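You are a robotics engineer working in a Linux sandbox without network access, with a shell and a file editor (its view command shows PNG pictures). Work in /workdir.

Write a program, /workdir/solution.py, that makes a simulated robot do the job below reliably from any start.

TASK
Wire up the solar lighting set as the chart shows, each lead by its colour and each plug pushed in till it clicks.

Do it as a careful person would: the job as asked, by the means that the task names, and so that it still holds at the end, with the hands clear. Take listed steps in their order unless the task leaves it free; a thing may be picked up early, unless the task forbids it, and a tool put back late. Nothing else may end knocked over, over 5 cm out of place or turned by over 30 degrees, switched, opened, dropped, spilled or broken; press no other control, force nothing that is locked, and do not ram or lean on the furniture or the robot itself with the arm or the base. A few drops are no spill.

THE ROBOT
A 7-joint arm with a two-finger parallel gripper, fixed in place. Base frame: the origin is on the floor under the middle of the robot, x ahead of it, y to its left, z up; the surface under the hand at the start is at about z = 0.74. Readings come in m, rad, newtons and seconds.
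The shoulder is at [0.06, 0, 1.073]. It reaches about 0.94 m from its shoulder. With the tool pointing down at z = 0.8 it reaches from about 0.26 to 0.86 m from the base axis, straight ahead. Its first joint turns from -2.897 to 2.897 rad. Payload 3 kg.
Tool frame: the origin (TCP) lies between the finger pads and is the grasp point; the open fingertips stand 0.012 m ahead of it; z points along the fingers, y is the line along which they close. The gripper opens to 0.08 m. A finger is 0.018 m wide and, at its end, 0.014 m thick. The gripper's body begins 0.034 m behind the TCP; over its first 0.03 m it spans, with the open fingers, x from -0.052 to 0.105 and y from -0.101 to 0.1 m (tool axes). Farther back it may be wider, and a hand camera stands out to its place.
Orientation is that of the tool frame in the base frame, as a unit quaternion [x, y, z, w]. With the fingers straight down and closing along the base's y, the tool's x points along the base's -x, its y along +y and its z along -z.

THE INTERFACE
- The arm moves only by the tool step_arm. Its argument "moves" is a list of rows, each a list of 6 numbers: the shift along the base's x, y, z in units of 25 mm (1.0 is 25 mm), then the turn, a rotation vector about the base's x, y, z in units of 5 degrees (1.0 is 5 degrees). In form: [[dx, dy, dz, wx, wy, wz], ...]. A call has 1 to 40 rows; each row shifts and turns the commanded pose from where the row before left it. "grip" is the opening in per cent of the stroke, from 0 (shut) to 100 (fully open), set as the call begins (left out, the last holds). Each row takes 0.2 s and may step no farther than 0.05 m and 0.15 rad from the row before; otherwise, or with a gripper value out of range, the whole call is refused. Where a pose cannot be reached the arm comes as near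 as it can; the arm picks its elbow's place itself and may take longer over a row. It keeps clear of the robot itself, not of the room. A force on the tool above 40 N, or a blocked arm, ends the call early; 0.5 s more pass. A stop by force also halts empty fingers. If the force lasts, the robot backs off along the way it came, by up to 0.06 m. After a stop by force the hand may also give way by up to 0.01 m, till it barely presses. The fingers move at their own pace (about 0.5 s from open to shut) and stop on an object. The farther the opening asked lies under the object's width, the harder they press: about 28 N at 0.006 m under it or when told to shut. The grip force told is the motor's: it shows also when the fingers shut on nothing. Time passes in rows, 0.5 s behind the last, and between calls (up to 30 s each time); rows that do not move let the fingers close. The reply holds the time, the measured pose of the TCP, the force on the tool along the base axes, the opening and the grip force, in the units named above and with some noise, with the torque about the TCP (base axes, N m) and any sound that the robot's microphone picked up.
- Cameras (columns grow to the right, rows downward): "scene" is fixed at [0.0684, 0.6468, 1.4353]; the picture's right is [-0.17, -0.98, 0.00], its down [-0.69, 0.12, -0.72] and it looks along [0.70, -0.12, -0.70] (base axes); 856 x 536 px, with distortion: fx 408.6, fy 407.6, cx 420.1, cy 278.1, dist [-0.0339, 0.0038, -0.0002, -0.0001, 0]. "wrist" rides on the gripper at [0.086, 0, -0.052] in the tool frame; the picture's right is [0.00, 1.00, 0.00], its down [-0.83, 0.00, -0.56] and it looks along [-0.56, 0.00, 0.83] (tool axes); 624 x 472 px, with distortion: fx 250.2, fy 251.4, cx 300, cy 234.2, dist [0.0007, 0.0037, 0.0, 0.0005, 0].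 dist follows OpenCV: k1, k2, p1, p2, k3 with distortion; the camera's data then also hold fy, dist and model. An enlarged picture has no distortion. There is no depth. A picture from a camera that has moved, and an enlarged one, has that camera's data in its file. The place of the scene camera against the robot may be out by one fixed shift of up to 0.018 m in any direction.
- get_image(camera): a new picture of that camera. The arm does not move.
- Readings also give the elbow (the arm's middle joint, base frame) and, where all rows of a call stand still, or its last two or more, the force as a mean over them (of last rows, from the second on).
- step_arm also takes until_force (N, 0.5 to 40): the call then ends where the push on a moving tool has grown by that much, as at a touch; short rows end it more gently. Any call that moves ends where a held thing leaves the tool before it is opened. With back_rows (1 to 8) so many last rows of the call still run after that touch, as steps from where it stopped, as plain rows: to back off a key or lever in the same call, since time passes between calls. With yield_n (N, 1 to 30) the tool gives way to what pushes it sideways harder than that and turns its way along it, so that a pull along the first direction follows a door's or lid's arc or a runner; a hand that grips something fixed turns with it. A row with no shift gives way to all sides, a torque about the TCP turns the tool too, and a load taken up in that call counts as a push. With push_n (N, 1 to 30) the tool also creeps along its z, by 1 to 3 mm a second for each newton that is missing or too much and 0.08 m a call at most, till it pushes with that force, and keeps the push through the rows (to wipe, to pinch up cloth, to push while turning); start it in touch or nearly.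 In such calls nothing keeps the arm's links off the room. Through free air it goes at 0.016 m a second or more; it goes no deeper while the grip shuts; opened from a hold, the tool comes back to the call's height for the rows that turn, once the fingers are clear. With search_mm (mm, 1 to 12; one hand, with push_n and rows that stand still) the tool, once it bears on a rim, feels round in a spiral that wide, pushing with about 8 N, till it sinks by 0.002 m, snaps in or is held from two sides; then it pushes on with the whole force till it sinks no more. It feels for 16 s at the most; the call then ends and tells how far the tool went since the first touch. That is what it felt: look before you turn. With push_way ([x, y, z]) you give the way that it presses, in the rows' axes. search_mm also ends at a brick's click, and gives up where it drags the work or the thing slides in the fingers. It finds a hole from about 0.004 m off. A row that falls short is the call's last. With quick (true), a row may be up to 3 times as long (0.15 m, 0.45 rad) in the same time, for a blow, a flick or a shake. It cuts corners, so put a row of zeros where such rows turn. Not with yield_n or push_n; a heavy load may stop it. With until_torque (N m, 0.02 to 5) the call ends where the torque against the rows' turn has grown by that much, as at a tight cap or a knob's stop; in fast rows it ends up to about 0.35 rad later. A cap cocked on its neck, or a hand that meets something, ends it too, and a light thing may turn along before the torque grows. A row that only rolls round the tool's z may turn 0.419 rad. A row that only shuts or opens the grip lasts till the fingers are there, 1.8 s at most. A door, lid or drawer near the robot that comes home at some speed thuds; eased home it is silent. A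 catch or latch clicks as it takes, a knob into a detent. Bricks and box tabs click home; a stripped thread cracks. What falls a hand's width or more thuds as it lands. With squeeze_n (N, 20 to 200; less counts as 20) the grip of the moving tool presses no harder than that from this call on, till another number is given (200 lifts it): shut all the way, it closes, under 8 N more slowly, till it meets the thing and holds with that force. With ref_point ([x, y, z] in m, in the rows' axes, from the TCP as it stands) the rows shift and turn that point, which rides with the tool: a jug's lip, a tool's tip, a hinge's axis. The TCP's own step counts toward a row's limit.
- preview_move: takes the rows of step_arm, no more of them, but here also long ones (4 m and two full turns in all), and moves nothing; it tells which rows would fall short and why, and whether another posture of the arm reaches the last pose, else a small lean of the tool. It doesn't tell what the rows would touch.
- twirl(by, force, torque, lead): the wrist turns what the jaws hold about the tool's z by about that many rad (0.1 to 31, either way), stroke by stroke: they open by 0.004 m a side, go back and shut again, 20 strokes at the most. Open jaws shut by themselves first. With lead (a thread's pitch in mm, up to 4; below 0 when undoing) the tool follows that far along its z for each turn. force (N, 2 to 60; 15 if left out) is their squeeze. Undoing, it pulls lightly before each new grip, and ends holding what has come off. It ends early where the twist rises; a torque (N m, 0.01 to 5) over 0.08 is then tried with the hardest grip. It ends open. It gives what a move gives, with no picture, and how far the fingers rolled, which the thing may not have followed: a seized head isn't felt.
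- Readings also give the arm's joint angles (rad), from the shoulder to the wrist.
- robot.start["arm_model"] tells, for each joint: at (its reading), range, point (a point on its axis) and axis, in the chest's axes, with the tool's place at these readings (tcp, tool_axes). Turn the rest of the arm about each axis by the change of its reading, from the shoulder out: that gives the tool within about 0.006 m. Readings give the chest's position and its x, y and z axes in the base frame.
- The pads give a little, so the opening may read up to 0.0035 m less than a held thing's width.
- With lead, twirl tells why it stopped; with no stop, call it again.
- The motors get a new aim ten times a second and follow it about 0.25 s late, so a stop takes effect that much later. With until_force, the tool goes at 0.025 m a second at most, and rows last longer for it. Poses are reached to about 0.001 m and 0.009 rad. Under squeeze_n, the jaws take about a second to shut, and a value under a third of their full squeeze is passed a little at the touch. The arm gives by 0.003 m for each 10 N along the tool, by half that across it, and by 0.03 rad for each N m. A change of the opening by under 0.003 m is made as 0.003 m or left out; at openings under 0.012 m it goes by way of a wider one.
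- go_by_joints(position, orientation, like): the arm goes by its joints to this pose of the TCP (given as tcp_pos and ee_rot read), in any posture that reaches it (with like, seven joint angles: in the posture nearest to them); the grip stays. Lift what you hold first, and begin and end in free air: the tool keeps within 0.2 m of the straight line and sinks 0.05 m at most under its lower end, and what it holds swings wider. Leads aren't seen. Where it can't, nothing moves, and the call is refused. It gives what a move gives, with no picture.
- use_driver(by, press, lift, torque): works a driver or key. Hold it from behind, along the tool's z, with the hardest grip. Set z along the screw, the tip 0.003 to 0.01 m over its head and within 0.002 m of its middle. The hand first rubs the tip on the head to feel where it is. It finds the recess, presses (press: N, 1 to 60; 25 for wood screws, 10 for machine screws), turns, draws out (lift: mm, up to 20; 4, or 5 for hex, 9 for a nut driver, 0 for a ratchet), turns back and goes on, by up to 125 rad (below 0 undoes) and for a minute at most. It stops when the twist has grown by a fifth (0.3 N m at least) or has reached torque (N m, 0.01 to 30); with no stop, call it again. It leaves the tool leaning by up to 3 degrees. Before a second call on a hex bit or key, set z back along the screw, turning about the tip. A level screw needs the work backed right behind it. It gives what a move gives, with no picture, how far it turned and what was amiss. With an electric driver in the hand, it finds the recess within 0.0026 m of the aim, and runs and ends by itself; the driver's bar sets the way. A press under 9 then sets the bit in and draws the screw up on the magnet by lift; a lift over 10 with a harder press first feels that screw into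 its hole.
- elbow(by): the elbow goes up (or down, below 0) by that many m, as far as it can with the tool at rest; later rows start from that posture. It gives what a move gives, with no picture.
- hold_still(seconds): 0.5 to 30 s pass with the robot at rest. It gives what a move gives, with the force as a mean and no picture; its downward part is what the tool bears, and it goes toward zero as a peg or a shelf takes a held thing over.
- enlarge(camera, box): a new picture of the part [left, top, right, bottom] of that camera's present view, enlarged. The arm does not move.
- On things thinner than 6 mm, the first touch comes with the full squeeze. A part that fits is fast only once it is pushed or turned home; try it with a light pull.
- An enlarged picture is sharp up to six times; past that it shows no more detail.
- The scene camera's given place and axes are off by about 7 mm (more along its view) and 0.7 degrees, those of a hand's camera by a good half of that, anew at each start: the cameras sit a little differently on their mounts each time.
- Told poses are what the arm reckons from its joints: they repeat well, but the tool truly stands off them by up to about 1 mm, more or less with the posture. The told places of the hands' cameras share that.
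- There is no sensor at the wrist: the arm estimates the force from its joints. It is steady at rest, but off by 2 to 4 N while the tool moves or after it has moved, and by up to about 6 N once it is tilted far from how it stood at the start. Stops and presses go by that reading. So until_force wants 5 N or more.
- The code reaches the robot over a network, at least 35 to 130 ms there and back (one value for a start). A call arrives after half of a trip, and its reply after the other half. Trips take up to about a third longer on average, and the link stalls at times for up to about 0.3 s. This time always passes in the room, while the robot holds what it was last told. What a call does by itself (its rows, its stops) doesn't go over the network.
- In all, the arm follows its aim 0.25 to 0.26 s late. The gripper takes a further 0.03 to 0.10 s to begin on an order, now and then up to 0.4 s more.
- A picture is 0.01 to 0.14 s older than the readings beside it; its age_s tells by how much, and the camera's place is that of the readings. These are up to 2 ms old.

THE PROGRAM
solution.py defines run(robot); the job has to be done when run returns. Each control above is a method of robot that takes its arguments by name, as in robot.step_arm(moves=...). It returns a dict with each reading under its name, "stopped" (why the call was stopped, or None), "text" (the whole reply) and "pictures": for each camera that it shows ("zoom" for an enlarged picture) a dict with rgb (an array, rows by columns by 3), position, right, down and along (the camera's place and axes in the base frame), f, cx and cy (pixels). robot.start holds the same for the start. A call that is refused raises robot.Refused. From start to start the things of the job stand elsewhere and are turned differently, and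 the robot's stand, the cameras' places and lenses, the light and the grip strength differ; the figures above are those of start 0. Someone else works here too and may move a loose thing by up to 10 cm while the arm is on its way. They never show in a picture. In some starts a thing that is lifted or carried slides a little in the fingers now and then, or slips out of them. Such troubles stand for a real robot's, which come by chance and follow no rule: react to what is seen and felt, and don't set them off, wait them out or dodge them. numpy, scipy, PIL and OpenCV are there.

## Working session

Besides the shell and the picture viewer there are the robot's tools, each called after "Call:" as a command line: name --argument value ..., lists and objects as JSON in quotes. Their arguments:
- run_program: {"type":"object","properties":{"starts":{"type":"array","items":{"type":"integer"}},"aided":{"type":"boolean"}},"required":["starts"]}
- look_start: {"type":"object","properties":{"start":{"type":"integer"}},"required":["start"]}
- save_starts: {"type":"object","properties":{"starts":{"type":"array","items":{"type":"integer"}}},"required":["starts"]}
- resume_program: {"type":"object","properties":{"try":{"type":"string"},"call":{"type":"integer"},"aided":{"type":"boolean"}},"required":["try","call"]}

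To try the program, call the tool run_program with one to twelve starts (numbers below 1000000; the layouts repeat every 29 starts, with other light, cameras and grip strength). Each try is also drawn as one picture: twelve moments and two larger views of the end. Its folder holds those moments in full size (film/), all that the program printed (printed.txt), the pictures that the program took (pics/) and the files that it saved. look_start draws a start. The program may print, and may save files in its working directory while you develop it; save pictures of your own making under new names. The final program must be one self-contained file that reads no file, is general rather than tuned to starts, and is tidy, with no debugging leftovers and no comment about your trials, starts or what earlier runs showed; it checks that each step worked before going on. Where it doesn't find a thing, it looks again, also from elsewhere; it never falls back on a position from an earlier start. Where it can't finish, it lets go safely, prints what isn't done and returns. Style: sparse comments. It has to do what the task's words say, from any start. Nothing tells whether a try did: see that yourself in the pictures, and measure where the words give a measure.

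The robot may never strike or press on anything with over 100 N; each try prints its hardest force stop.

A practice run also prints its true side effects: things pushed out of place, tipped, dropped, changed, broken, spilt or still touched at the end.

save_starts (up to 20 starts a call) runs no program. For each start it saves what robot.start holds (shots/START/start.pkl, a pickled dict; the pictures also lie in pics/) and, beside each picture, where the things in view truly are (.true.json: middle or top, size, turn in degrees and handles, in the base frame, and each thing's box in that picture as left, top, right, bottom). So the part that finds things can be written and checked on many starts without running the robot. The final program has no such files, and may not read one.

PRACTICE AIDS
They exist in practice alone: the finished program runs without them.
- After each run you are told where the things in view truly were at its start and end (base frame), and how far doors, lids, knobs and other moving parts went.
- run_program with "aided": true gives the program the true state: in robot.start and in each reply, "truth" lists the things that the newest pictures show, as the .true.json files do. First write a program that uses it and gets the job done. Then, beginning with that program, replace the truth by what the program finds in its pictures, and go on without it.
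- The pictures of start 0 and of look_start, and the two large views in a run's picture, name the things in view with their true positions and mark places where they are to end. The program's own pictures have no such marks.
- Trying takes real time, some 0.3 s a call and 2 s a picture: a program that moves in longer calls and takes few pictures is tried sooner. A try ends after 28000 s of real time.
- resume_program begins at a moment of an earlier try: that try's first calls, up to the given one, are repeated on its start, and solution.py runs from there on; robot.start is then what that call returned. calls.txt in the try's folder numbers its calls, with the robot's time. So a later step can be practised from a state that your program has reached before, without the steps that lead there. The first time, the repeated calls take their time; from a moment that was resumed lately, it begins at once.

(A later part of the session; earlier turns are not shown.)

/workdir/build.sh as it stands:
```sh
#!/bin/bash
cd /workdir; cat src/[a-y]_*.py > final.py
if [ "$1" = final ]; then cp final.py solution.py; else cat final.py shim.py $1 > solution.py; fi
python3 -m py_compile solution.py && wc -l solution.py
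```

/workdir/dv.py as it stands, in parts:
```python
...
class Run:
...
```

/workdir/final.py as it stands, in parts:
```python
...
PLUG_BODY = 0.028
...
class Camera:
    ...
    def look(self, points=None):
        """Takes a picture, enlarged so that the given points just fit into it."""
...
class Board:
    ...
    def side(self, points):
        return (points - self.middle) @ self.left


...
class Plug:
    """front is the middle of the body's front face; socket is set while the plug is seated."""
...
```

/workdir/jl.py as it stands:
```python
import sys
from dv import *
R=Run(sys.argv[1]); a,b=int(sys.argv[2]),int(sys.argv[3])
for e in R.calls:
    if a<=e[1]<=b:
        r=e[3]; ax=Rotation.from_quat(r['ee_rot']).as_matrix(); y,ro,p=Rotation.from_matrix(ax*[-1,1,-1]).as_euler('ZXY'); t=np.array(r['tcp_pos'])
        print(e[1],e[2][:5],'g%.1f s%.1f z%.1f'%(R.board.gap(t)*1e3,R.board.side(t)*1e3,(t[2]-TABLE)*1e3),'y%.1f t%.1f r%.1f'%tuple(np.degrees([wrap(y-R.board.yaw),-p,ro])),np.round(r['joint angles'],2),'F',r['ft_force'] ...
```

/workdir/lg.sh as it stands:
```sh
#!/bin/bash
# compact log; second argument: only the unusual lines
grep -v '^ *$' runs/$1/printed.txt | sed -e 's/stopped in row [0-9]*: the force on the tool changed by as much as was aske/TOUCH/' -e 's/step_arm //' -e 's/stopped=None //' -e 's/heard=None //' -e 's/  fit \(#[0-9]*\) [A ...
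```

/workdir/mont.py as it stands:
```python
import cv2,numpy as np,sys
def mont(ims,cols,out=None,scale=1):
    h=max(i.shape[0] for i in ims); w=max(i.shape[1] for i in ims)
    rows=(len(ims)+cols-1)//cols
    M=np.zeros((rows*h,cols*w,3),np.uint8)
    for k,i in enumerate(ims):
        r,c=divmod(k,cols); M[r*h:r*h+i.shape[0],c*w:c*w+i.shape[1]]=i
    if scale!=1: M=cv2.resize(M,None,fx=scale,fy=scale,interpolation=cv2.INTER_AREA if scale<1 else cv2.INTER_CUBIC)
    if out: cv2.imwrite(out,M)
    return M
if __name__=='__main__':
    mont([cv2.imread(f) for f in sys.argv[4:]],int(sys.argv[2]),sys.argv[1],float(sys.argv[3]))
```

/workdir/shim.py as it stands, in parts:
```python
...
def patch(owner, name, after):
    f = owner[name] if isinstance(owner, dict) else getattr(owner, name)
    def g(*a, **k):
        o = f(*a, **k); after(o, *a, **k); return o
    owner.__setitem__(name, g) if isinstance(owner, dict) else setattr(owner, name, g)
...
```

View /workdir/tmp/b.png

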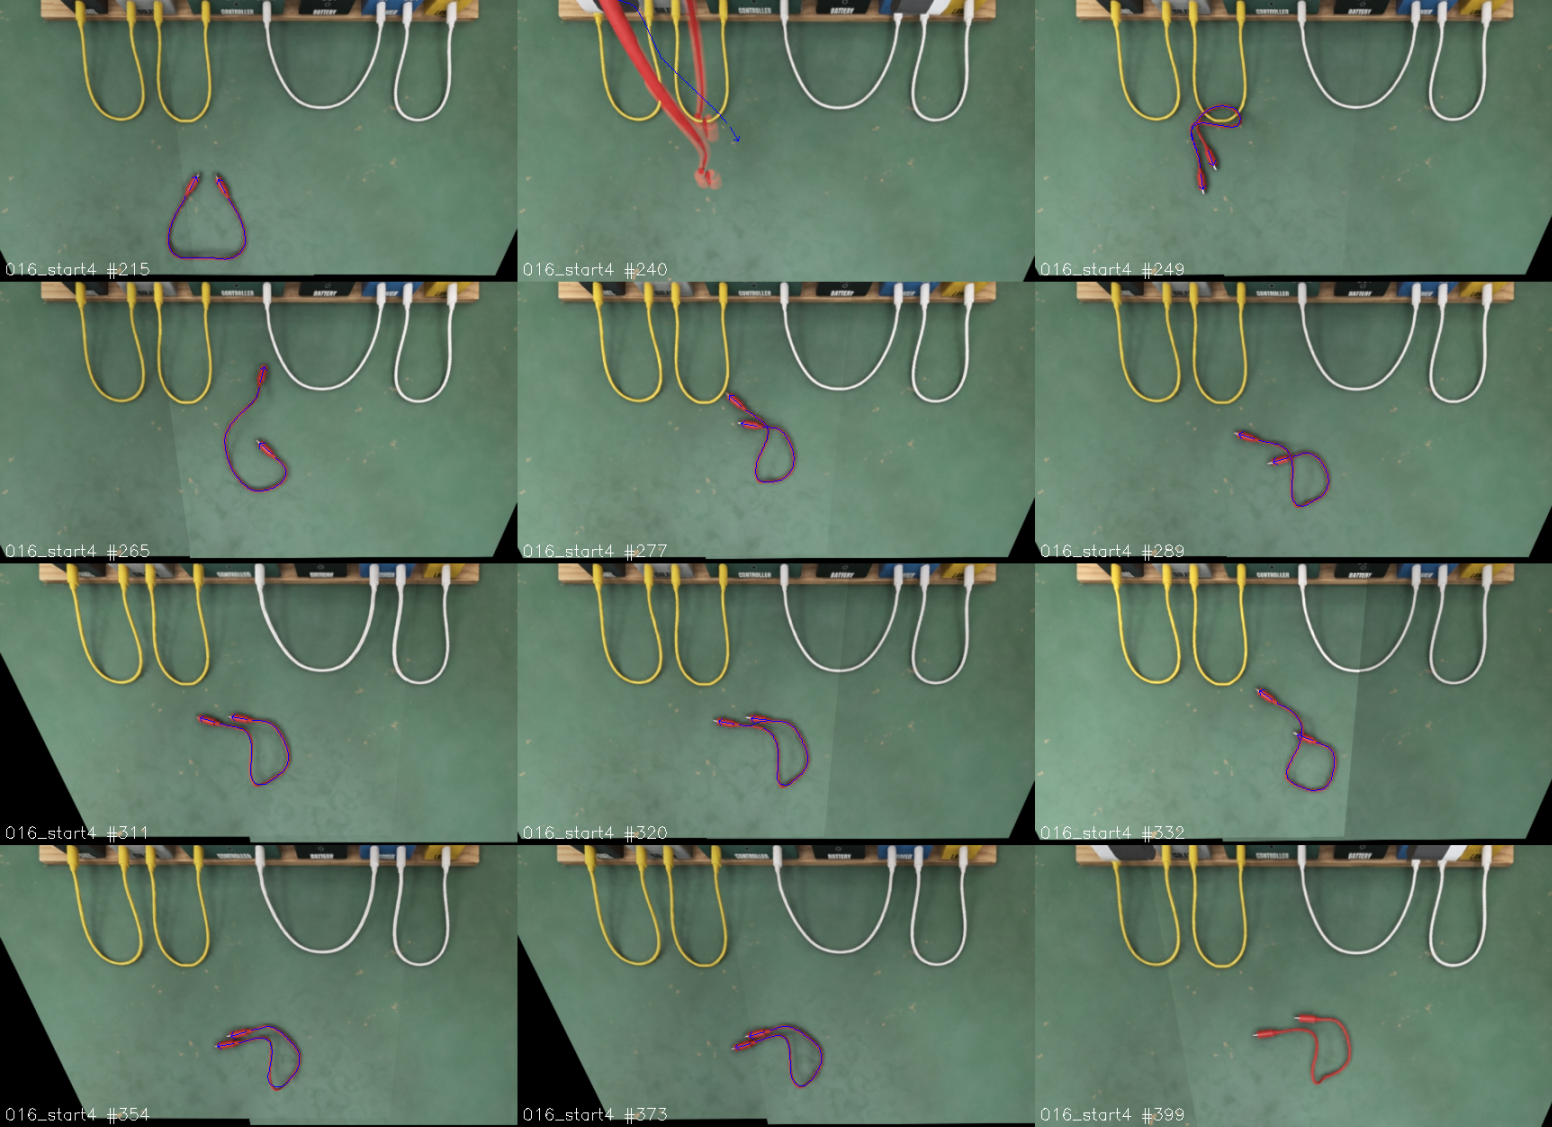

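```bash
cd /workdir && python3 jl.py 016_start4 214 226 | cut -c1-140;  python3 jl.py 016_start4 243 248 | cut -c1-140; python3 jl.py 016_start4 333 338 | cut -c1-140; python3 jl.py 016_start27 162 166 | cut -c1-140; ./lg.sh 016_start27 | sed -n 3,32p | grep -v TOUCH
```

```text
217 step_ g429.4 s94.7 z52.7 y-89.4 t0.5 r-0.0 [ 1.51  0.15 -0.33  2.9   0.38  0.11  1.57] F [0.5, -1.1, -0.4] w15.6   
218 step_ g429.4 s94.5 z12.9 y-89.3 t0.7 r-0.1 [ 1.21  0.33  0.    2.83  0.59 -0.02  1.4 ] F [0.2, -1.1, -0.2] w15.6   
219 step_ g429.6 s94.5 z12.9 y-89.3 t0.7 r-0.1 [ 1.21  0.33  0.    2.83  0.59 -0.02  1.4 ] F [0.2, -1.2, -0.1] w2.3   
220 step_ g254.3 s97.6 z263.6 y-89.5 t0.6 r-0.3 [ 1.62 -0.06 -0.64  2.31 -0.06  0.88  1.79] F [-1.4, 0.3, -1.9] w0.0   
221 step_ g254.4 s97.7 z263.5 y-89.5 t0.6 r-0.3 [ 1.62 -0.06 -0.64  2.31 -0.06  0.88  1.79] F [-1.4, 0.2, -1.9] w16.1   
222 step_ g219.9 s97.5 z270.2 y-89.5 t0.6 r-0.3 [ 1.62  0.04 -0.66  2.19  0.02  0.92  1.72] F [-0.8, 0.0, -0.6] w16.1   
224 step_ g226.3 s-0.2 z381.2 y-0.2 t-11.6 r-0.3 [ 1.45  0.02 -0.68  1.89  0.    1.44 -0.01] F [-0.9, -1.2, -0.6] w79.8   
225 go_by g226.5 s0.6 z381.8 y0.0 t-12.0 r0.0 [ 2.17  0.6  -1.68  1.85  0.52  1.59 -0.42] F [0.9, -0.6, -0.9] w79.8   
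226 step_ g227.2 s-0.5 z380.5 y0.0 t-12.0 r0.0 [ 2.17  0.59 -1.68  1.86  0.51  1.58 -0.42] F [0.3, -0.5, -0.5] w79.8   
243 step_ g148.0 s123.9 z29.3 y-133.8 t0.1 r-0.1 [ 2.04  1.36 -1.22  1.84  1.44  1.18  1.81] F [1.0, -0.8, 3.4] w15.9  STOP 
244 step_ g148.0 s123.9 z29.3 y-133.8 t0.1 r-0.1 [ 2.04  1.36 -1.22  1.84  1.44  1.18  1.81] F [1.2, -0.7, 3.4] w15.9   
245 step_ g220.9 s123.6 z269.1 y-133.9 t-0.0 r0.0 [ 2.4   0.97 -1.66  2.1   1.    1.35  1.89] F [0.1, -1.9, -1.7] w15.6   
247 step_ g228.0 s1.2 z381.7 y-0.1 t-11.8 r0.2 [ 2.24  0.3  -1.6   1.88  0.27  1.48 -0.22] F [0.1, -1.5, -0.2] w79.6 thud  
334 step_ g354.2 s10.3 z51.4 y31.2 t-0.1 r0.1 [ 1.8   0.4  -0.81  2.65  0.94  0.36 -1.21] F [-0.1, -0.7, -1.9] w16.1   
335 step_ g354.2 s10.1 z12.5 y31.2 t-0.1 r0.1 [ 1.64  0.52 -0.61  2.58  1.15  0.31 -1.37] F [-0.5, -1.9, 3.4] w15.9   
336 step_ g354.5 s10.1 z12.6 y31.2 t-0.1 r0.1 [ 1.64  0.52 -0.61  2.58  1.15  0.31 -1.37] F [0.2, -1.9, -0.6] w3.4  STOP 
337 step_ g259.4 s-145.0 z268.4 y31.2 t-0.1 r0.1 [ 2.2   0.21 -1.74  2.28  0.26  0.92 -1.03] F [0.2, -1.3, -0.9] w3.4   
338 step_ g377.2 s-23.8 z15.8 y89.8 t-0.1 r-0.1 [ 1.36  0.42 -0.42  2.66  1.06  0.19 -2.43] F [0.1, -1.2, -0.4] w3.4   
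163 step_ g310.6 s150.1 z51.9 y70.7 t-0.0 r0.0 [ 0.77  0.31 -0.71  2.72  0.84  0.27 -1.97] F [0.2, 0.4, -0.3] w16.0   
164 step_ g310.6 s150.6 z12.4 y70.8 t-0.0 r0.0 [ 0.6   0.45 -0.49  2.64  1.13  0.23 -2.2 ] F [0.0, -0.8, 0.8] w16.0   
165 step_ g310.6 s150.6 z12.7 y70.8 t-0.1 r-0.2 [ 0.6   0.45 -0.49  2.64  1.13  0.22 -2.2 ] F [-1.8, 0.0, -2.7] w10.5  STOP 
166 step_ g310.4 s150.4 z12.5 y70.8 t-0.2 r-0.1 [ 0.6   0.45 -0.49  2.64  1.13  0.22 -2.2 ] F [-1.6, -0.8, -3.1] w15.5   
survey #33 t=43 seated= n=10 
 fit #37 Y[g148.7 s218.6 z5.6 y14.0 p-0.3] q=0.99 err(fwd -0.9 lat 0.4 z -0.4 yaw -0.0) tilt 90
  grasp #41 g172 s213 z16 y14 w=0.0115 
  insert #45 1 True w=0.0115 tilt 31.7
survey #51 t=72 seated=1 n=10 
 fit #55 Y[g162.1 s336.3 z6.1 y57.6 p0.2] q=0.96 err(fwd 0.0 lat 0.8 z -0.9 yaw -0.4) tilt 90
  grasp #59 g175 s316 z16 y58 w=0.0115 
  insert #84 0 False w=0.0115 tilt 31.7
  PUT DOWN #85
survey #91 t=129 seated=1 n=10 
 fit #95 Y[g65.6 s304.9 z5.8 y10.0 p-0.6] q=1.00 err(fwd -1.0 lat 0.6 z -1.0 yaw -0.1) tilt 90
  grasp #99 g89 s301 z16 y10 w=0.0115 
  insert #103 0 True w=0.0115 tilt 31.4
survey #111 t=162 seated=01 n=10 
  grasp #115 g299 s-169 z13 y-87 w=0.0027 
  cable #119 True g299 s-169 z13 y-87 -> g310 s140 z17 y-90 top 263
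survey #123 t=201 seated=01 n=10 
 fit #127 W[g70.2 s-306.3 z4.8 y-22.3 p-0.2] q=0.93 err(fwd -0.2 lat 0.8 z -2.1 yaw -0.3) tilt 90
  grasp #131 g92 s-297 z16 y-22 w=0.0115 
  insert #135 9 True w=0.0115 tilt 31.5
survey #143 t=232 seated=019 n=10 
 fit #147 W[g33.2 s-225.9 z5.3 y-2.0 p-0.2] q=0.95 err(fwd -0.1 lat 0.8 z -1.6 yaw 0.0) tilt 90
  grasp #151 g57 s-225 z16 y-2 w=0.0118 
  insert #155 8 True w=0.0118 tilt 31.5
```

```bash
cd /workdir && python3 sv.py 016_start4 60 100 016_start0 160 245 >/dev/null; cp tmp/b.png tmp/a.png; python3 sv.py 016_start27 120 330; python3 jl.py 016_start27 59 68 | cut -c1-140;  python3 jl.py 016_start27 99 103 | cut -c1-140; python3 jl.py 016_start4 76 81 | cut -c1-140
```

```text
14
59 step_ g175.1 s318.7 z17.0 y57.8 t31.9 r0.2 [ 1.1   0.79 -0.86  2.29  1.94  0.86 -2.28] F [0.3, -0.3, 0.0] w11.5   
60 step_ g44.0 s296.2 z51.4 y0.5 t32.1 r0.5 [ 1.04  0.97 -0.8   1.92  1.86  0.31 -1.13] F [-1.5, 1.8, -1.1] w11.5   
61 step_ g36.4 s295.1 z51.0 y0.5 t32.1 r0.5 [ 1.03  0.98 -0.8   1.9   1.84  0.32 -1.1 ] F [-0.9, -0.4, -1.0] w11.5   
62 step_ g30.2 s295.9 z50.7 y0.5 t32.1 r0.5 [ 1.01  0.99 -0.79  1.88  1.82  0.32 -1.08] F [-1.8, -1.2, -0.7] w11.5  STOP 
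63 step_ g30.2 s295.9 z50.7 y0.5 t32.1 r0.5 [ 1.01  0.99 -0.79  1.88  1.82  0.32 -1.08] F [0.6, -1.5, -1.7] w11.5   
64 step_ g35.5 s293.0 z49.7 y-0.0 t31.9 r-0.1 [ 1.02  0.99 -0.79  1.9   1.82  0.31 -1.08] F [2.0, 0.7, -2.3] w11.5   
65 step_ g36.5 s293.3 z52.6 y-0.0 t31.9 r-0.1 [ 1.02  0.98 -0.79  1.91  1.81  0.3  -1.08] F [1.6, 0.5, -4.4] w11.5   
66 step_ g29.9 s294.0 z52.8 y-0.0 t31.9 r-0.1 [ 1.01  0.99 -0.79  1.88  1.79  0.3  -1.06] F [-1.7, -1.0, -2.8] w11.5  STOP 
67 step_ g29.9 s293.9 z52.8 y0.0 t31.9 r0.0 [ 1.01  0.99 -0.78  1.88  1.79  0.3  -1.06] F [-2.5, -1.1, -2.7] w11.5   
68 step_ g35.6 s292.8 z51.7 y-0.4 t31.5 r-0.2 [ 1.02  0.98 -0.78  1.9   1.78  0.3  -1.05] F [1.0, -1.3, -2.0] w11.5   
99 step_ g87.4 s301.5 z17.3 y9.8 t30.7 r0.1 [ 2.37 -1.   -2.31  2.03 -2.08  0.44  1.44] F [0.7, 2.3, -2.4] w11.5   
100 step_ g42.7 s294.3 z50.7 y0.1 t31.5 r-0.1 [ 2.42 -0.96 -2.29  1.95 -1.91  0.52  1.46] F [-0.6, 0.6, -2.8] w11.5   
101 step_ g34.4 s294.7 z51.1 y0.2 t31.5 r-0.1 [ 2.42 -0.98 -2.29  1.92 -1.89  0.52  1.44] F [0.1, 0.2, -3.6] w11.5   
102 step_ g21.9 s293.4 z49.9 y-0.4 t30.7 r0.1 [ 2.43 -1.01 -2.29  1.88 -1.84  0.53  1.38] F [-2.7, -2.4, -1.8] w11.5 snap STOP 
103 step_ g22.0 s293.3 z49.8 y-0.1 t31.0 r-0.2 [ 2.43 -1.   -2.29  1.88 -1.86  0.53  1.38] F [-1.8, -1.2, -4.8] w11.5   
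76 step_ g238.2 s261.7 z14.1 y65.7 t-0.1 r-0.1 [ 2.09  0.9  -0.8   2.02  1.04  0.71 -1.33] F [-0.1, -1.2, -0.6] w15.9   
77 step_ g238.1 s261.8 z14.2 y65.7 t-0.1 r-0.1 [ 2.09  0.9  -0.8   2.02  1.04  0.71 -1.33] F [-0.1, -1.2, -0.4] w3.6   
78 step_ g78.5 s189.8 z264.6 y65.6 t-0.2 r-0.1 [ 1.81  0.79 -1.04  1.49  0.7   1.27 -1.24] F [0.0, 0.2, -1.5] w3.4   
79 step_ g414.7 s94.1 z18.6 y89.9 t0.1 r0.0 [ 2.03  0.47 -0.69  2.7   1.34  0.3  -2.28] F [-0.3, -0.5, -0.3] w3.1   
80 step_ g414.9 s93.9 z18.1 y89.9 t-0.0 r0.0 [ 2.03  0.47 -0.69  2.7   1.34  0.3  -2.28] F [-0.2, -0.5, -0.2] w16.1   
81 step_ g220.1 s94.5 z271.1 y89.9 t0.1 r0.1 [ 1.56  0.04 -0.61  2.19  0.03  0.92 -1.42] F [0.8, -1.3, -1.1] w16.1   
```

View /workdir/tmp/a.png

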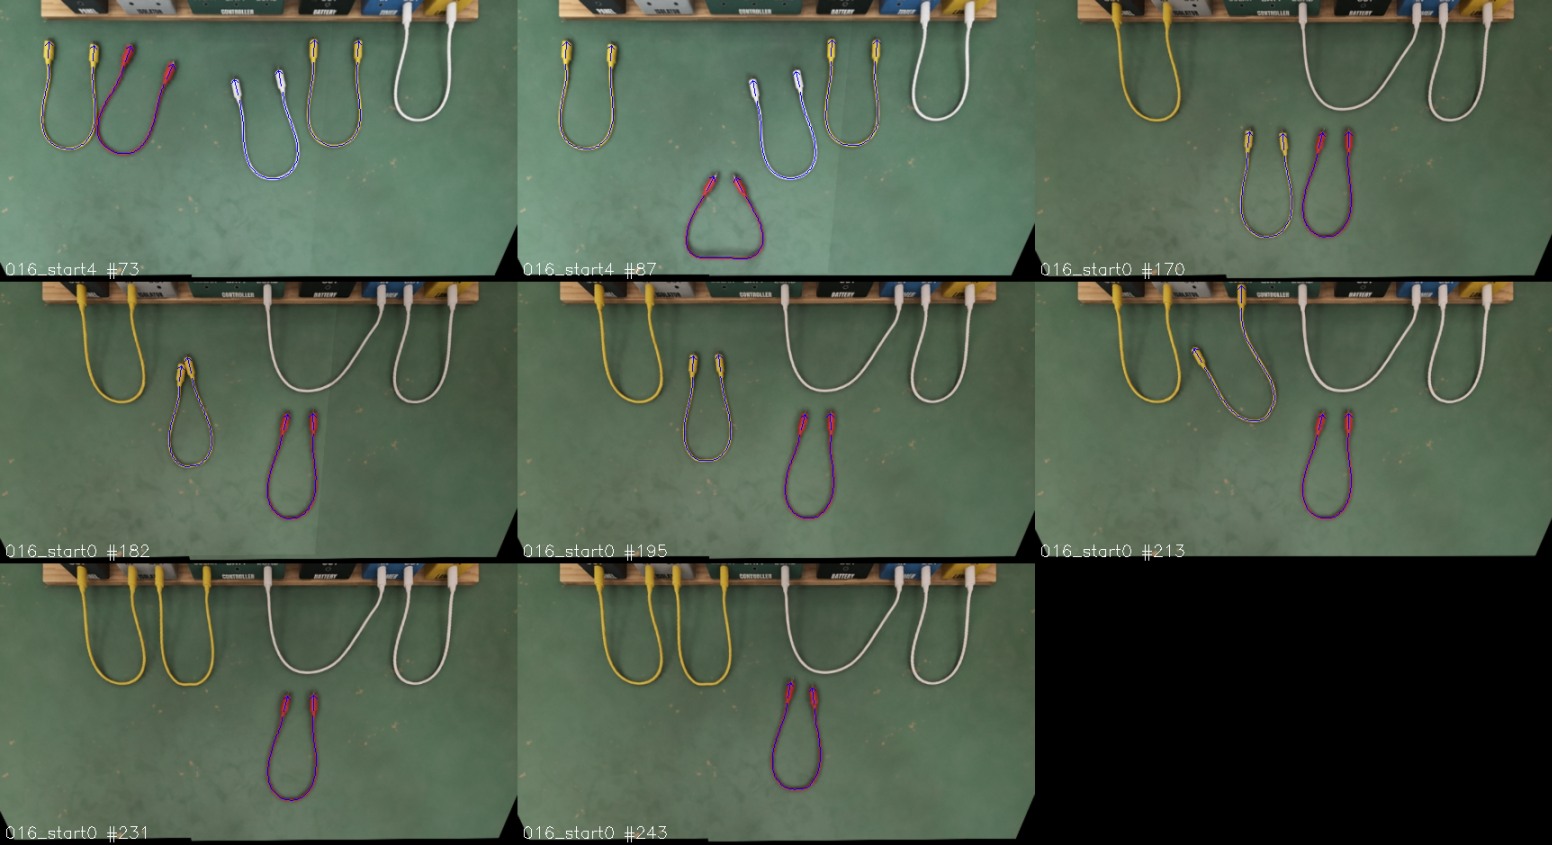

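View /workdir/tmp/b.png

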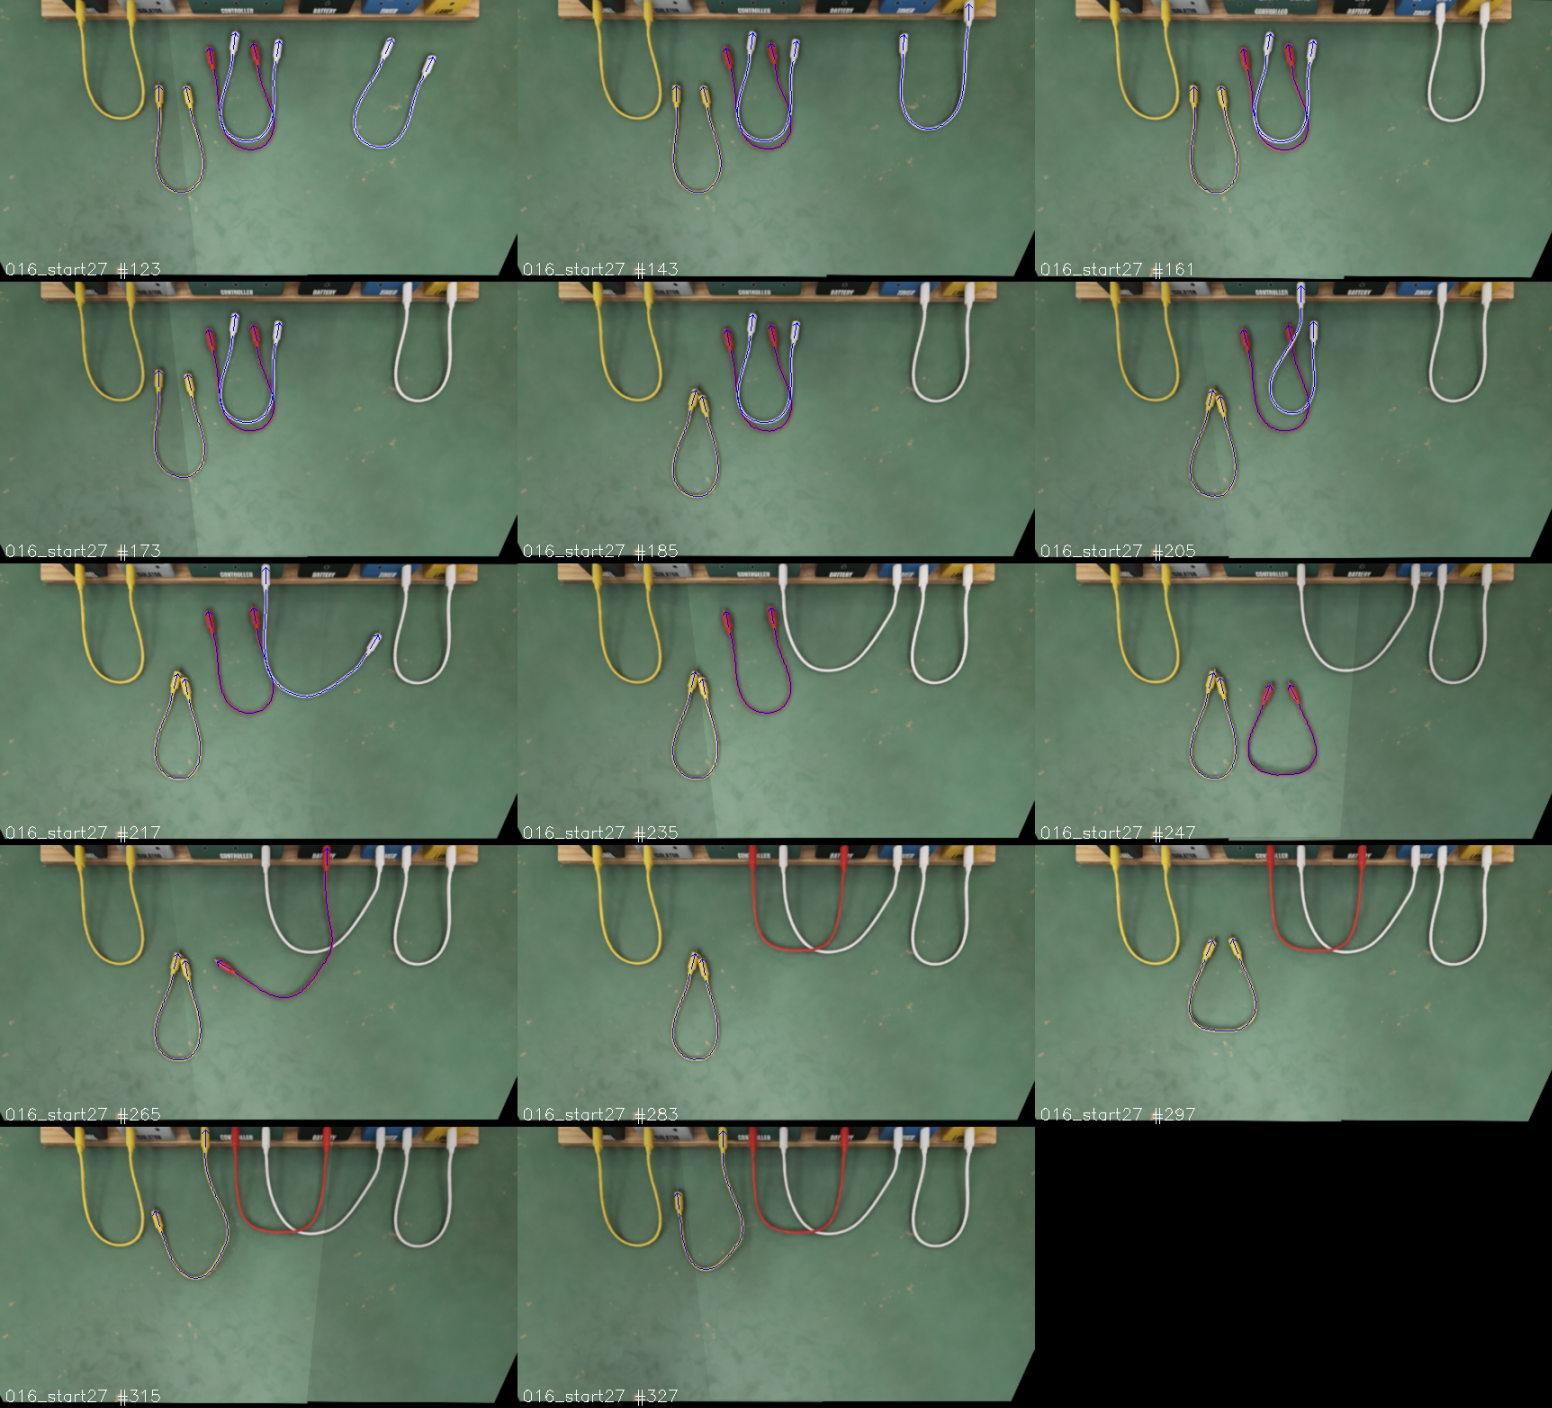

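```bash
cd /workdir && cat > x4.py <<'E'
def experiment(job):
    arm, b = job.arm, job.board
    p = Plug('yellow', b.sockets[0] - .02 * b.ahead, b.yaw)
    v = job.camera.look(p.patch([0.0, PLUG_BODY], [-0.015, 0.015])); cv2.imwrite('hand.png', v.rgb[::-1, ::-1, ::-1])
    t = TRUTH[0]; t = t['things'] if isinstance(t, dict) else t
    x = min([x for x in t if 'plug' in x['name']], key=lambda x: np.linalg.norm(np.array(x['centre']) - arm.tcp))
    print(x, 'tcp', arm.tcp, arm.now[3:], 'socket', b.sockets[0], 'local', arm.axes.T @ (np.array(x['centre']) - arm.tcp))
E
python3 mkres.py 016_start27 61 x4.py; cat > t10.py <<'E'
import sys
from dv import *
for run in sys.argv[1:]:
    R=Run(run); b=R.board; C={e[1]:e[3] for e in R.calls}; print(run)
    for k,r in C.items():
        if 'snap' in str(r.get('heard')):
            out=[]
            for j in (k-2,k-1,k):
                t=np.array(C[j]['tcp_pos']); sk=np.argmin(np.abs(b.side(b.sockets)-b.side(t))); d=t-b.sockets[sk]
                y,ro,p=Rotation.from_matrix(Rotation.from_quat(C[j]['ee_rot']).as_matrix()*[-1,1,-1]).as_euler('ZXY')
                out.append('g%5.1f s%5.1f z%5.1f y%4.1f'%(-d@b.ahead*1e3,d@b.left*1e3,d[2]*1e3,np.degrees(y-b.yaw)))
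            print('  ',k,sk,' | '.join(out))
E
python3 t10.py 016_start0 016_start27 016_start4
```

```text
1401 solution.py
016_start0
   44 1 g 46.6 s  2.1 z  8.5 y-0.3 | g 38.6 s  1.9 z  8.8 y-0.3 | g 21.8 s  0.9 z  8.6 y-0.3
   63 0 g 46.4 s  0.1 z 10.0 y 0.2 | g 37.9 s  0.0 z 10.7 y 0.3 | g 22.8 s  1.3 z 10.4 y 0.4
   81 8 g 45.7 s -0.4 z 11.7 y 0.2 | g 38.5 s -0.2 z 11.0 y 0.2 | g 22.7 s  0.4 z 10.4 y 0.4
   101 9 g 45.0 s -0.1 z  9.2 y 0.0 | g 37.3 s -0.5 z  9.9 y 0.0 | g 21.9 s  0.2 z  9.2 y 0.2
   131 5 g 43.9 s -1.1 z  9.9 y 0.4 | g 36.3 s -0.9 z 10.4 y 0.4 | g 21.3 s  0.2 z  9.8 y 0.4
   151 7 g 45.6 s -1.0 z 10.1 y-0.1 | g 38.2 s -0.6 z  9.8 y-0.1 | g 22.3 s  0.2 z  8.5 y 0.4
   206 3 g 45.7 s  0.7 z  9.5 y 0.2 | g 37.9 s  0.2 z  9.4 y 0.2 | g 21.8 s  0.3 z  9.5 y 0.2
   224 2 g 44.5 s  0.9 z 10.4 y 0.3 | g 36.9 s  0.3 z  8.7 y 0.2 | g 20.8 s  0.3 z  9.7 y 0.2
   254 4 g 44.3 s  1.1 z  6.7 y-0.1 | g 36.1 s  1.5 z  6.9 y-0.3 | g 22.0 s  0.7 z  6.9 y-0.2
   274 6 g 47.2 s  0.5 z  8.6 y-0.4 | g 39.2 s  0.2 z  8.9 y-0.3 | g 22.5 s  0.3 z  9.2 y-0.2
016_start27
   44 1 g 44.5 s  1.1 z  9.6 y 0.3 | g 37.3 s  0.6 z  9.7 y 0.3 | g 22.7 s -0.5 z  9.6 y-0.0
   102 0 g 42.5 s  0.5 z 11.4 y 0.1 | g 34.2 s  0.9 z 11.8 y 0.2 | g 21.7 s -0.4 z 10.6 y-0.4
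   134 9 g 44.3 s  0.2 z 11.3 y-0.1 | g 36.2 s  0.3 z 10.9 y-0.2 | g 21.1 s -0.5 z 10.2 y-0.0
   154 8 g 48.5 s -1.1 z  8.3 y-0.1 | g 40.6 s -0.9 z  7.9 y 0.0 | g 24.0 s -0.9 z  8.3 y 0.2
   196 5 g 46.4 s -0.0 z  8.1 y-0.3 | g 38.4 s  0.4 z  7.9 y-0.4 | g 23.1 s -0.5 z  8.9 y-0.3
   228 7 g 44.4 s  0.6 z  8.5 y 0.1 | g 36.6 s  0.5 z  8.3 y 0.1 | g 21.8 s -0.4 z  9.1 y 0.1
   258 6 g 46.6 s  0.4 z  8.9 y 0.2 | g 38.4 s  1.7 z  8.4 y 0.3 | g 22.8 s  0.0 z  9.1 y 0.2
   276 4 g 47.7 s  1.5 z  9.7 y 0.1 | g 39.7 s  1.0 z 10.2 y 0.1 | g 22.2 s -0.4 z  9.9 y-0.2
   308 3 g 44.8 s  1.0 z  9.0 y-0.1 | g 36.8 s  0.5 z  8.6 y-0.0 | g 21.3 s -0.2 z  9.5 y-0.3
   339 2 g 44.9 s -0.1 z  9.6 y-0.1 | g 36.6 s -0.5 z  9.7 y-0.1 | g 21.6 s -0.3 z  9.0 y 0.1
016_start4
   47 9 g 47.2 s  1.1 z  7.5 y 0.2 | g 38.9 s  1.5 z  7.5 y 0.2 | g 23.3 s  0.5 z  7.7 y 0.2
   65 8 g 47.5 s  2.2 z 10.3 y 0.1 | g 39.6 s  2.0 z 10.0 y 0.2 | g 23.8 s  0.4 z  9.8 y-0.0
   98 1 g 44.9 s -1.8 z  9.5 y 0.0 | g 36.9 s -2.5 z  8.9 y 0.1 | g 23.0 s  0.6 z  9.0 y 0.4
   118 0 g 46.0 s -0.1 z  8.1 y 0.2 | g 38.0 s -0.1 z  8.9 y 0.3 | g 23.0 s  0.3 z  7.9 y 0.0
   150 2 g 45.4 s -0.8 z 10.5 y-0.0 | g 37.7 s -0.5 z  9.2 y-0.0 | g 24.3 s  0.5 z  9.2 y 0.1
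   170 3 g 45.9 s -0.3 z  9.4 y-0.2 | g 38.1 s -0.5 z  9.4 y-0.3 | g 23.0 s  0.7 z  9.5 y-0.2
   190 7 g 44.6 s -0.6 z  8.4 y-0.2 | g 37.0 s  0.1 z  8.4 y-0.0 | g 22.2 s  0.3 z  8.4 y-0.1
   208 5 g 45.7 s -0.8 z  9.6 y 0.1 | g 37.7 s -1.3 z  9.1 y 0.2 | g 23.8 s  0.0 z  9.4 y 0.4
```

Call:
resume_program --try "016_start27" --call 61 --aided true

```text
start 27: the program ran to its end; ended at 93 s after 1 calls; force stops 0; side effects: light lead1 a is still touched; picture: runs/017_start27/film.png
truly, at the start (base frame, m): yellow lead middle [0.505, -0.356, 0.744]; yellow plug middle [0.605, -0.29, 0.746], turned -70.0 degrees; yellow plug middle [0.609, -0.371, 0.747], turned -77.0 degrees; yellow lead middle [0.465, 0.03, 0.743]; yellow plug middle [0.558, 0.094, 0.746], turned -76.0 degrees; yellow plug middle [0.577, 0.017, 0.746], turned -76.0 degrees; red lead middle [0.569, -0.173, 0.743]; red plug middle [0.668, -0.112, 0.746], turned -79.0 degrees; red plug middle [0.676, -0.191, 0.746], turned -79.0 degrees; white lead middle [0.573, -0.422, 0.743]; white plug middle [0.686, -0.426, 0.746], turned -113.0 degrees; white plug middle [0.655, -0.499, 0.746], turned -112.0 degrees; white lead middle [0.584, -0.177, 0.745]; white plug middle [0.695, -0.154, 0.746], turned -99.0 degrees; white plug middle [0.682, -0.231, 0.746], turned -98.0 degrees
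truly, at the end (base frame, m): yellow lead middle [0.505, -0.356, 0.744]; yellow plug middle [0.605, -0.29, 0.746], turned -70.0 degrees; yellow lead middle [0.616, 0.048, 0.76]; yellow plug middle [0.711, 0.098, 0.783], turned -89.0 degrees; yellow plug middle [0.726, 0.012, 0.78], turned -90.0 degrees; red lead middle [0.569, -0.173, 0.743]; white lead middle [0.584, -0.177, 0.745]; wiring chart middle [0.952, -0.135, 0.873], turned -91.0 degrees
{'name': 'yellow plug', 'centre': [0.711, 0.098, 0.783], 'size': [0.013, 0.013, 0.048], 'yaw': -89.0, 'tilt': 93, 'foot_top_z': [0.775, 0.79]} tcp [0.7034 0.0975 0.791 ] [0.0085 0.5613 0.0079] socket [0.7396 0.096  0.7793] local [-0.0022  0.0004  0.0108]
END seated [1] calls 62 real 1
```

```bash
cd /workdir && ls && wc -l src/*.py && cat build.sh && cat src/a_base.py
```

```text
__pycache__
build.sh
cam.py
dv.py
e1.py
e2.py
e3.py
e4.py
e5.py
e6.py
e7.py
final.py
jl.py
lay.py
lg.sh
lib0.py
mkres.py
mont.py
pics
ring.py
runs
shim.py
shots
solution.py
src
src_v1
start0
sv.py
t1.py
t10.py
t2.py
t3.py
t4.py
t5.py
t6.py
t7.py
t8.py
t9.py
tmp
x1.py
x2.py
x3.py
x4.py
  217 src/a_base.py
  144 src/b_board.py
   71 src/c_chart.py
  273 src/d_leads.py
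  317 src/e_room.py
  281 src/f_job.py
 1303 total
#!/bin/bash
cd /workdir; cat src/[a-y]_*.py > final.py
if [ "$1" = final ]; then cp final.py solution.py; else cat final.py shim.py $1 > solution.py; fi
python3 -m py_compile solution.py && wc -l solution.py
"""Wires the solar lighting set: reads the chart, then plugs in each lead end by end."""
import itertools

import cv2
import numpy as np
from scipy import ndimage
from scipy.optimize import least_squares
from scipy.spatial import cKDTree
from scipy.spatial.transform import Rotation

TABLE = 0.74
UP = np.array([0.0, 0.0, 1.0])
COLOURS = ("yellow", "red", "white")

# The hand camera in the tool frame; its axes are right, down, along.
CAMERA_AT = np.array([0.086, 0.0, -0.052])
CAMERA_LEAN = np.radians(34.3)
CAMERA_AXES = np.array([[0.0, 1.0, 0.0],
                        [-np.cos(CAMERA_LEAN), 0.0, -np.sin(CAMERA_LEAN)],
                        [-np.sin(CAMERA_LEAN), 0.0, np.cos(CAMERA_LEAN)]])

# The set's parts (m).
SOCKETS = 10
SOCKET_HEIGHT = 0.040
SOCKET_RADIUS = 0.0032
BOARD_LEDGE = 0.003
PLUG_RADIUS = 0.0065
PLUG_BODY = 0.028
PLUG_PIN = 0.009
PLUG_LENGTH = 0.038
CABLE_RADIUS = 0.0022
CABLE_LENGTH = 0.355
CABLE_STEP = 0.003


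class GiveUp(Exception):
    pass


def heading(yaw):
    return np.array([np.cos(yaw), np.sin(yaw), 0.0])


def wrap(angle):
    return (angle + np.pi) % (2 * np.pi) - np.pi


def tool_axes(yaw, tilt, roll=0.0):
    """Fingers down, leaning by tilt toward the heading yaw, with the camera behind them."""
    turn = Rotation.from_euler("ZXY", [yaw, roll, -tilt]).as_matrix()
    return turn * np.array([-1.0, 1.0, -1.0])


def pose(position, yaw, tilt, roll=0.0):
    return np.r_[position, yaw, tilt, roll]


def shifted(start, by):
    return np.r_[start[:3] + by, start[3:]]


def camera_pose(target, distance, yaw, elevation, roll=0.0):
    """The tool pose that has the target in the middle of the picture."""
    tilt = np.pi / 2 - CAMERA_LEAN - elevation
    axes = tool_axes(yaw, tilt, roll)
    return pose(target - axes @ (CAMERA_AT + distance * CAMERA_AXES[2]), yaw, tilt, roll)


class Arm:
    """Moves through poses [x, y, z, yaw, tilt, roll] and keeps track of the commanded one."""

    def __init__(self, robot):
        self.robot = robot
        self.aim = np.zeros(6)
        self.sounds = ""
        self.take(robot.start)
        self.aim = self.now.copy()

    def take(self, reply):
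        self.reply = reply
        self.tcp = np.array(reply["tcp_pos"], float)
        self.axes = Rotation.from_quat(reply["ee_rot"]).as_matrix()
        yaw, roll, pitch = Rotation.from_matrix(self.axes * np.array([-1.0, 1.0, -1.0])).as_euler("ZXY")
        self.now = pose(self.tcp, self.aim[3] + wrap(yaw - self.aim[3]), -pitch, roll)
        self.force = np.array(reply["ft_force"], float)
        self.width = reply["gripper_width"]
        self.sounds += str(reply.get("heard", ""))

    def rows(self, poses, speed, turn=0.12):
        rows, last = [], self.aim
        for goal in poses:
            change = goal - last
            count = int(max(1, np.ceil(np.linalg.norm(change[:3]) / speed),
                            np.ceil(np.linalg.norm(change[3:]) / turn)))
            frames = [tool_axes(*(last + change * i / count)[3:]) for i in range(count + 1)]
            for before, after in zip(frames, frames[1:]):
                rotation = Rotation.from_matrix(after @ before.T).as_rotvec()
                rows.append(np.r_[change[:3] / count / 0.025, rotation / np.radians(5)].tolist())
            last = goal
        return rows

    def step(self, *poses, speed=0.04, **options):
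        """Runs through the poses as commanded; False if the arm was stopped on the way."""
        rows = self.rows(poses, speed)
        self.aim = poses[-1].copy()
        for first in range(0, len(rows), 40):
            self.take(self.robot.step_arm(moves=rows[first:first + 40], **options))
            if self.reply["stopped"] or "out of reach" in self.reply["text"]:
                self.aim = self.now.copy()
                return False
        return True

    def near(self, goal, distance=0.003, angle=0.02):
        return (np.linalg.norm(self.now[:3] - goal[:3]) < distance
                and np.abs(self.now[3:] - goal[3:]).max() < angle)

    def move(self, *poses, **options):
        """A move through free air; True if the last pose was reached."""
        if not self.step(*poses, **options):
            return False
        if not self.near(poses[-1]):
            self.aim = self.now.copy()
            self.step(poses[-1], **options)
        return self.near(poses[-1])

    def hindrance(self, *poses):
        """Why the arm would fall short on its way through the poses; empty if it wouldn't."""
        for speed, turn in ((0.04, 0.12), (0.1, 0.25), (0.3, 0.5), (1.0, 1.0)):
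            rows = self.rows(poses, speed, turn)
            if len(rows) <= 40:
                break
        text = self.robot.preview_move(moves=rows[:40])["text"]
        return text if "fall short" in text else ""

    def swing(self, goal, elbow):
        """Takes up the pose with the elbow out to one side (1 or -1) or up (0); for free air only."""
        bearing = np.arctan2(goal[1], goal[0])
        like = np.array([bearing + 1.6 * elbow, 0.65 if elbow else -0.1, -1.85 * elbow, 2.0, 0.5 * elbow, 1.55,
                         bearing - goal[3] - 0.5 * elbow])
        if self.near(goal) and np.abs(like - self.reply["joint angles"]).max() < 0.6:
            return True
        try:
            self.take(self.robot.go_by_joints(position=goal[:3].tolist(), like=like.tolist(),
                                              orientation=Rotation.from_matrix(tool_axes(*goal[3:])).as_quat().tolist()))
        except self.robot.Refused:
            return False
        self.now[3] = goal[3] + wrap(self.now[3] - goal[3])
        self.aim = self.now.copy()
        return self.move(goal)

    def grip(self, opening):
        self.take(self.robot.step_arm(moves=[[0.0] * 6], grip=min(100.0, opening / 0.0008)))


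class View:
    """A picture of the hand camera; mount is the camera's place and misturn in its own axes."""

    def __init__(self, picture, tcp, mount):
        self.rgb = picture.get("rgb")
        self.focal = np.array([picture["f"], picture.get("fy", picture["f"])], float)
        self.middle = np.array([picture["cx"], picture["cy"]], float)
        self.told_axes = np.array([picture["right"], picture["down"], picture["along"]], float)
        self.tcp = tcp
        self.remount(mount)

    def remount(self, mount):
        self.place = self.tcp + mount[:3] @ self.told_axes
        self.axes = Rotation.from_rotvec(mount[3:]).as_matrix() @ self.told_axes

    def project(self, points):
        local = (points - self.place) @ self.axes.T
        return local[..., :2] / np.maximum(local[..., 2:], 1e-4) * self.focal + self.middle

    def sees(self, points):
        pixels = self.project(points)
        return ((pixels >= 1) & (pixels <= np.array(self.rgb.shape[1::-1]) - 2)).all(-1)

    def sample(self, points, image=None):
        """The picture's values at a 2D array of points; zero outside it."""
        pixels = np.clip(self.project(points), -9, 9999).astype(np.float32)
        image = self.rgb if image is None else image
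        return cv2.remap(image.astype(np.float32), pixels, None, cv2.INTER_LINEAR)


class Camera:
    def __init__(self, arm):
        self.arm = arm
        picture = arm.robot.start["pictures"]["wrist"]
        self.lens = {key: picture[key] for key in ("f", "cx", "cy")}
        self.size = np.array(picture["rgb"].shape[1::-1])
        self.mount = np.r_[CAMERA_AXES @ CAMERA_AT, np.zeros(3)]
        self.cloth = None

    def look(self, points=None):
        """Takes a picture, enlarged so that the given points just fit into it."""
        robot = self.arm.robot
        if points is None:
            return View(robot.get_image(camera="wrist")["pictures"]["wrist"], self.arm.tcp, self.mount)
        right, down, along = CAMERA_AXES @ self.arm.axes.T
        whole = View(dict(self.lens, right=right, down=down, along=along), self.arm.tcp, self.mount)
        pixels = np.clip(whole.project(np.reshape(points, (-1, 3))), 0, self.size)
        low, high = pixels.min(0), pixels.max(0)
        span = self.size * np.clip(((high - low) / self.size).max(), 1 / 6, 0.9)
        corner = np.clip((low + high - span) / 2, 0, self.size - span)
        box = [int(round(value)) for value in np.r_[corner, corner + span]]
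        return View(robot.enlarge(camera="wrist", box=box)["pictures"]["zoom"], self.arm.tcp, self.mount)


def grid(origin, across, down, columns, rows):
    return origin + np.multiply.outer(columns, across)[None] + np.multiply.outer(rows, down)[:, None]


def cloth_colour(rgb):
    """The colour of the green table top, the reference for all other colours."""
    pixels = rgb.reshape(-1, 3).astype(float)
    green = (pixels[:, 1] > 1.12 * pixels[:, 0]) & (pixels[:, 1] > 1.02 * pixels[:, 2]) & (pixels[:, 1] > 30)
    return np.median(pixels[green], 0) if green.sum() > 500 else None
```

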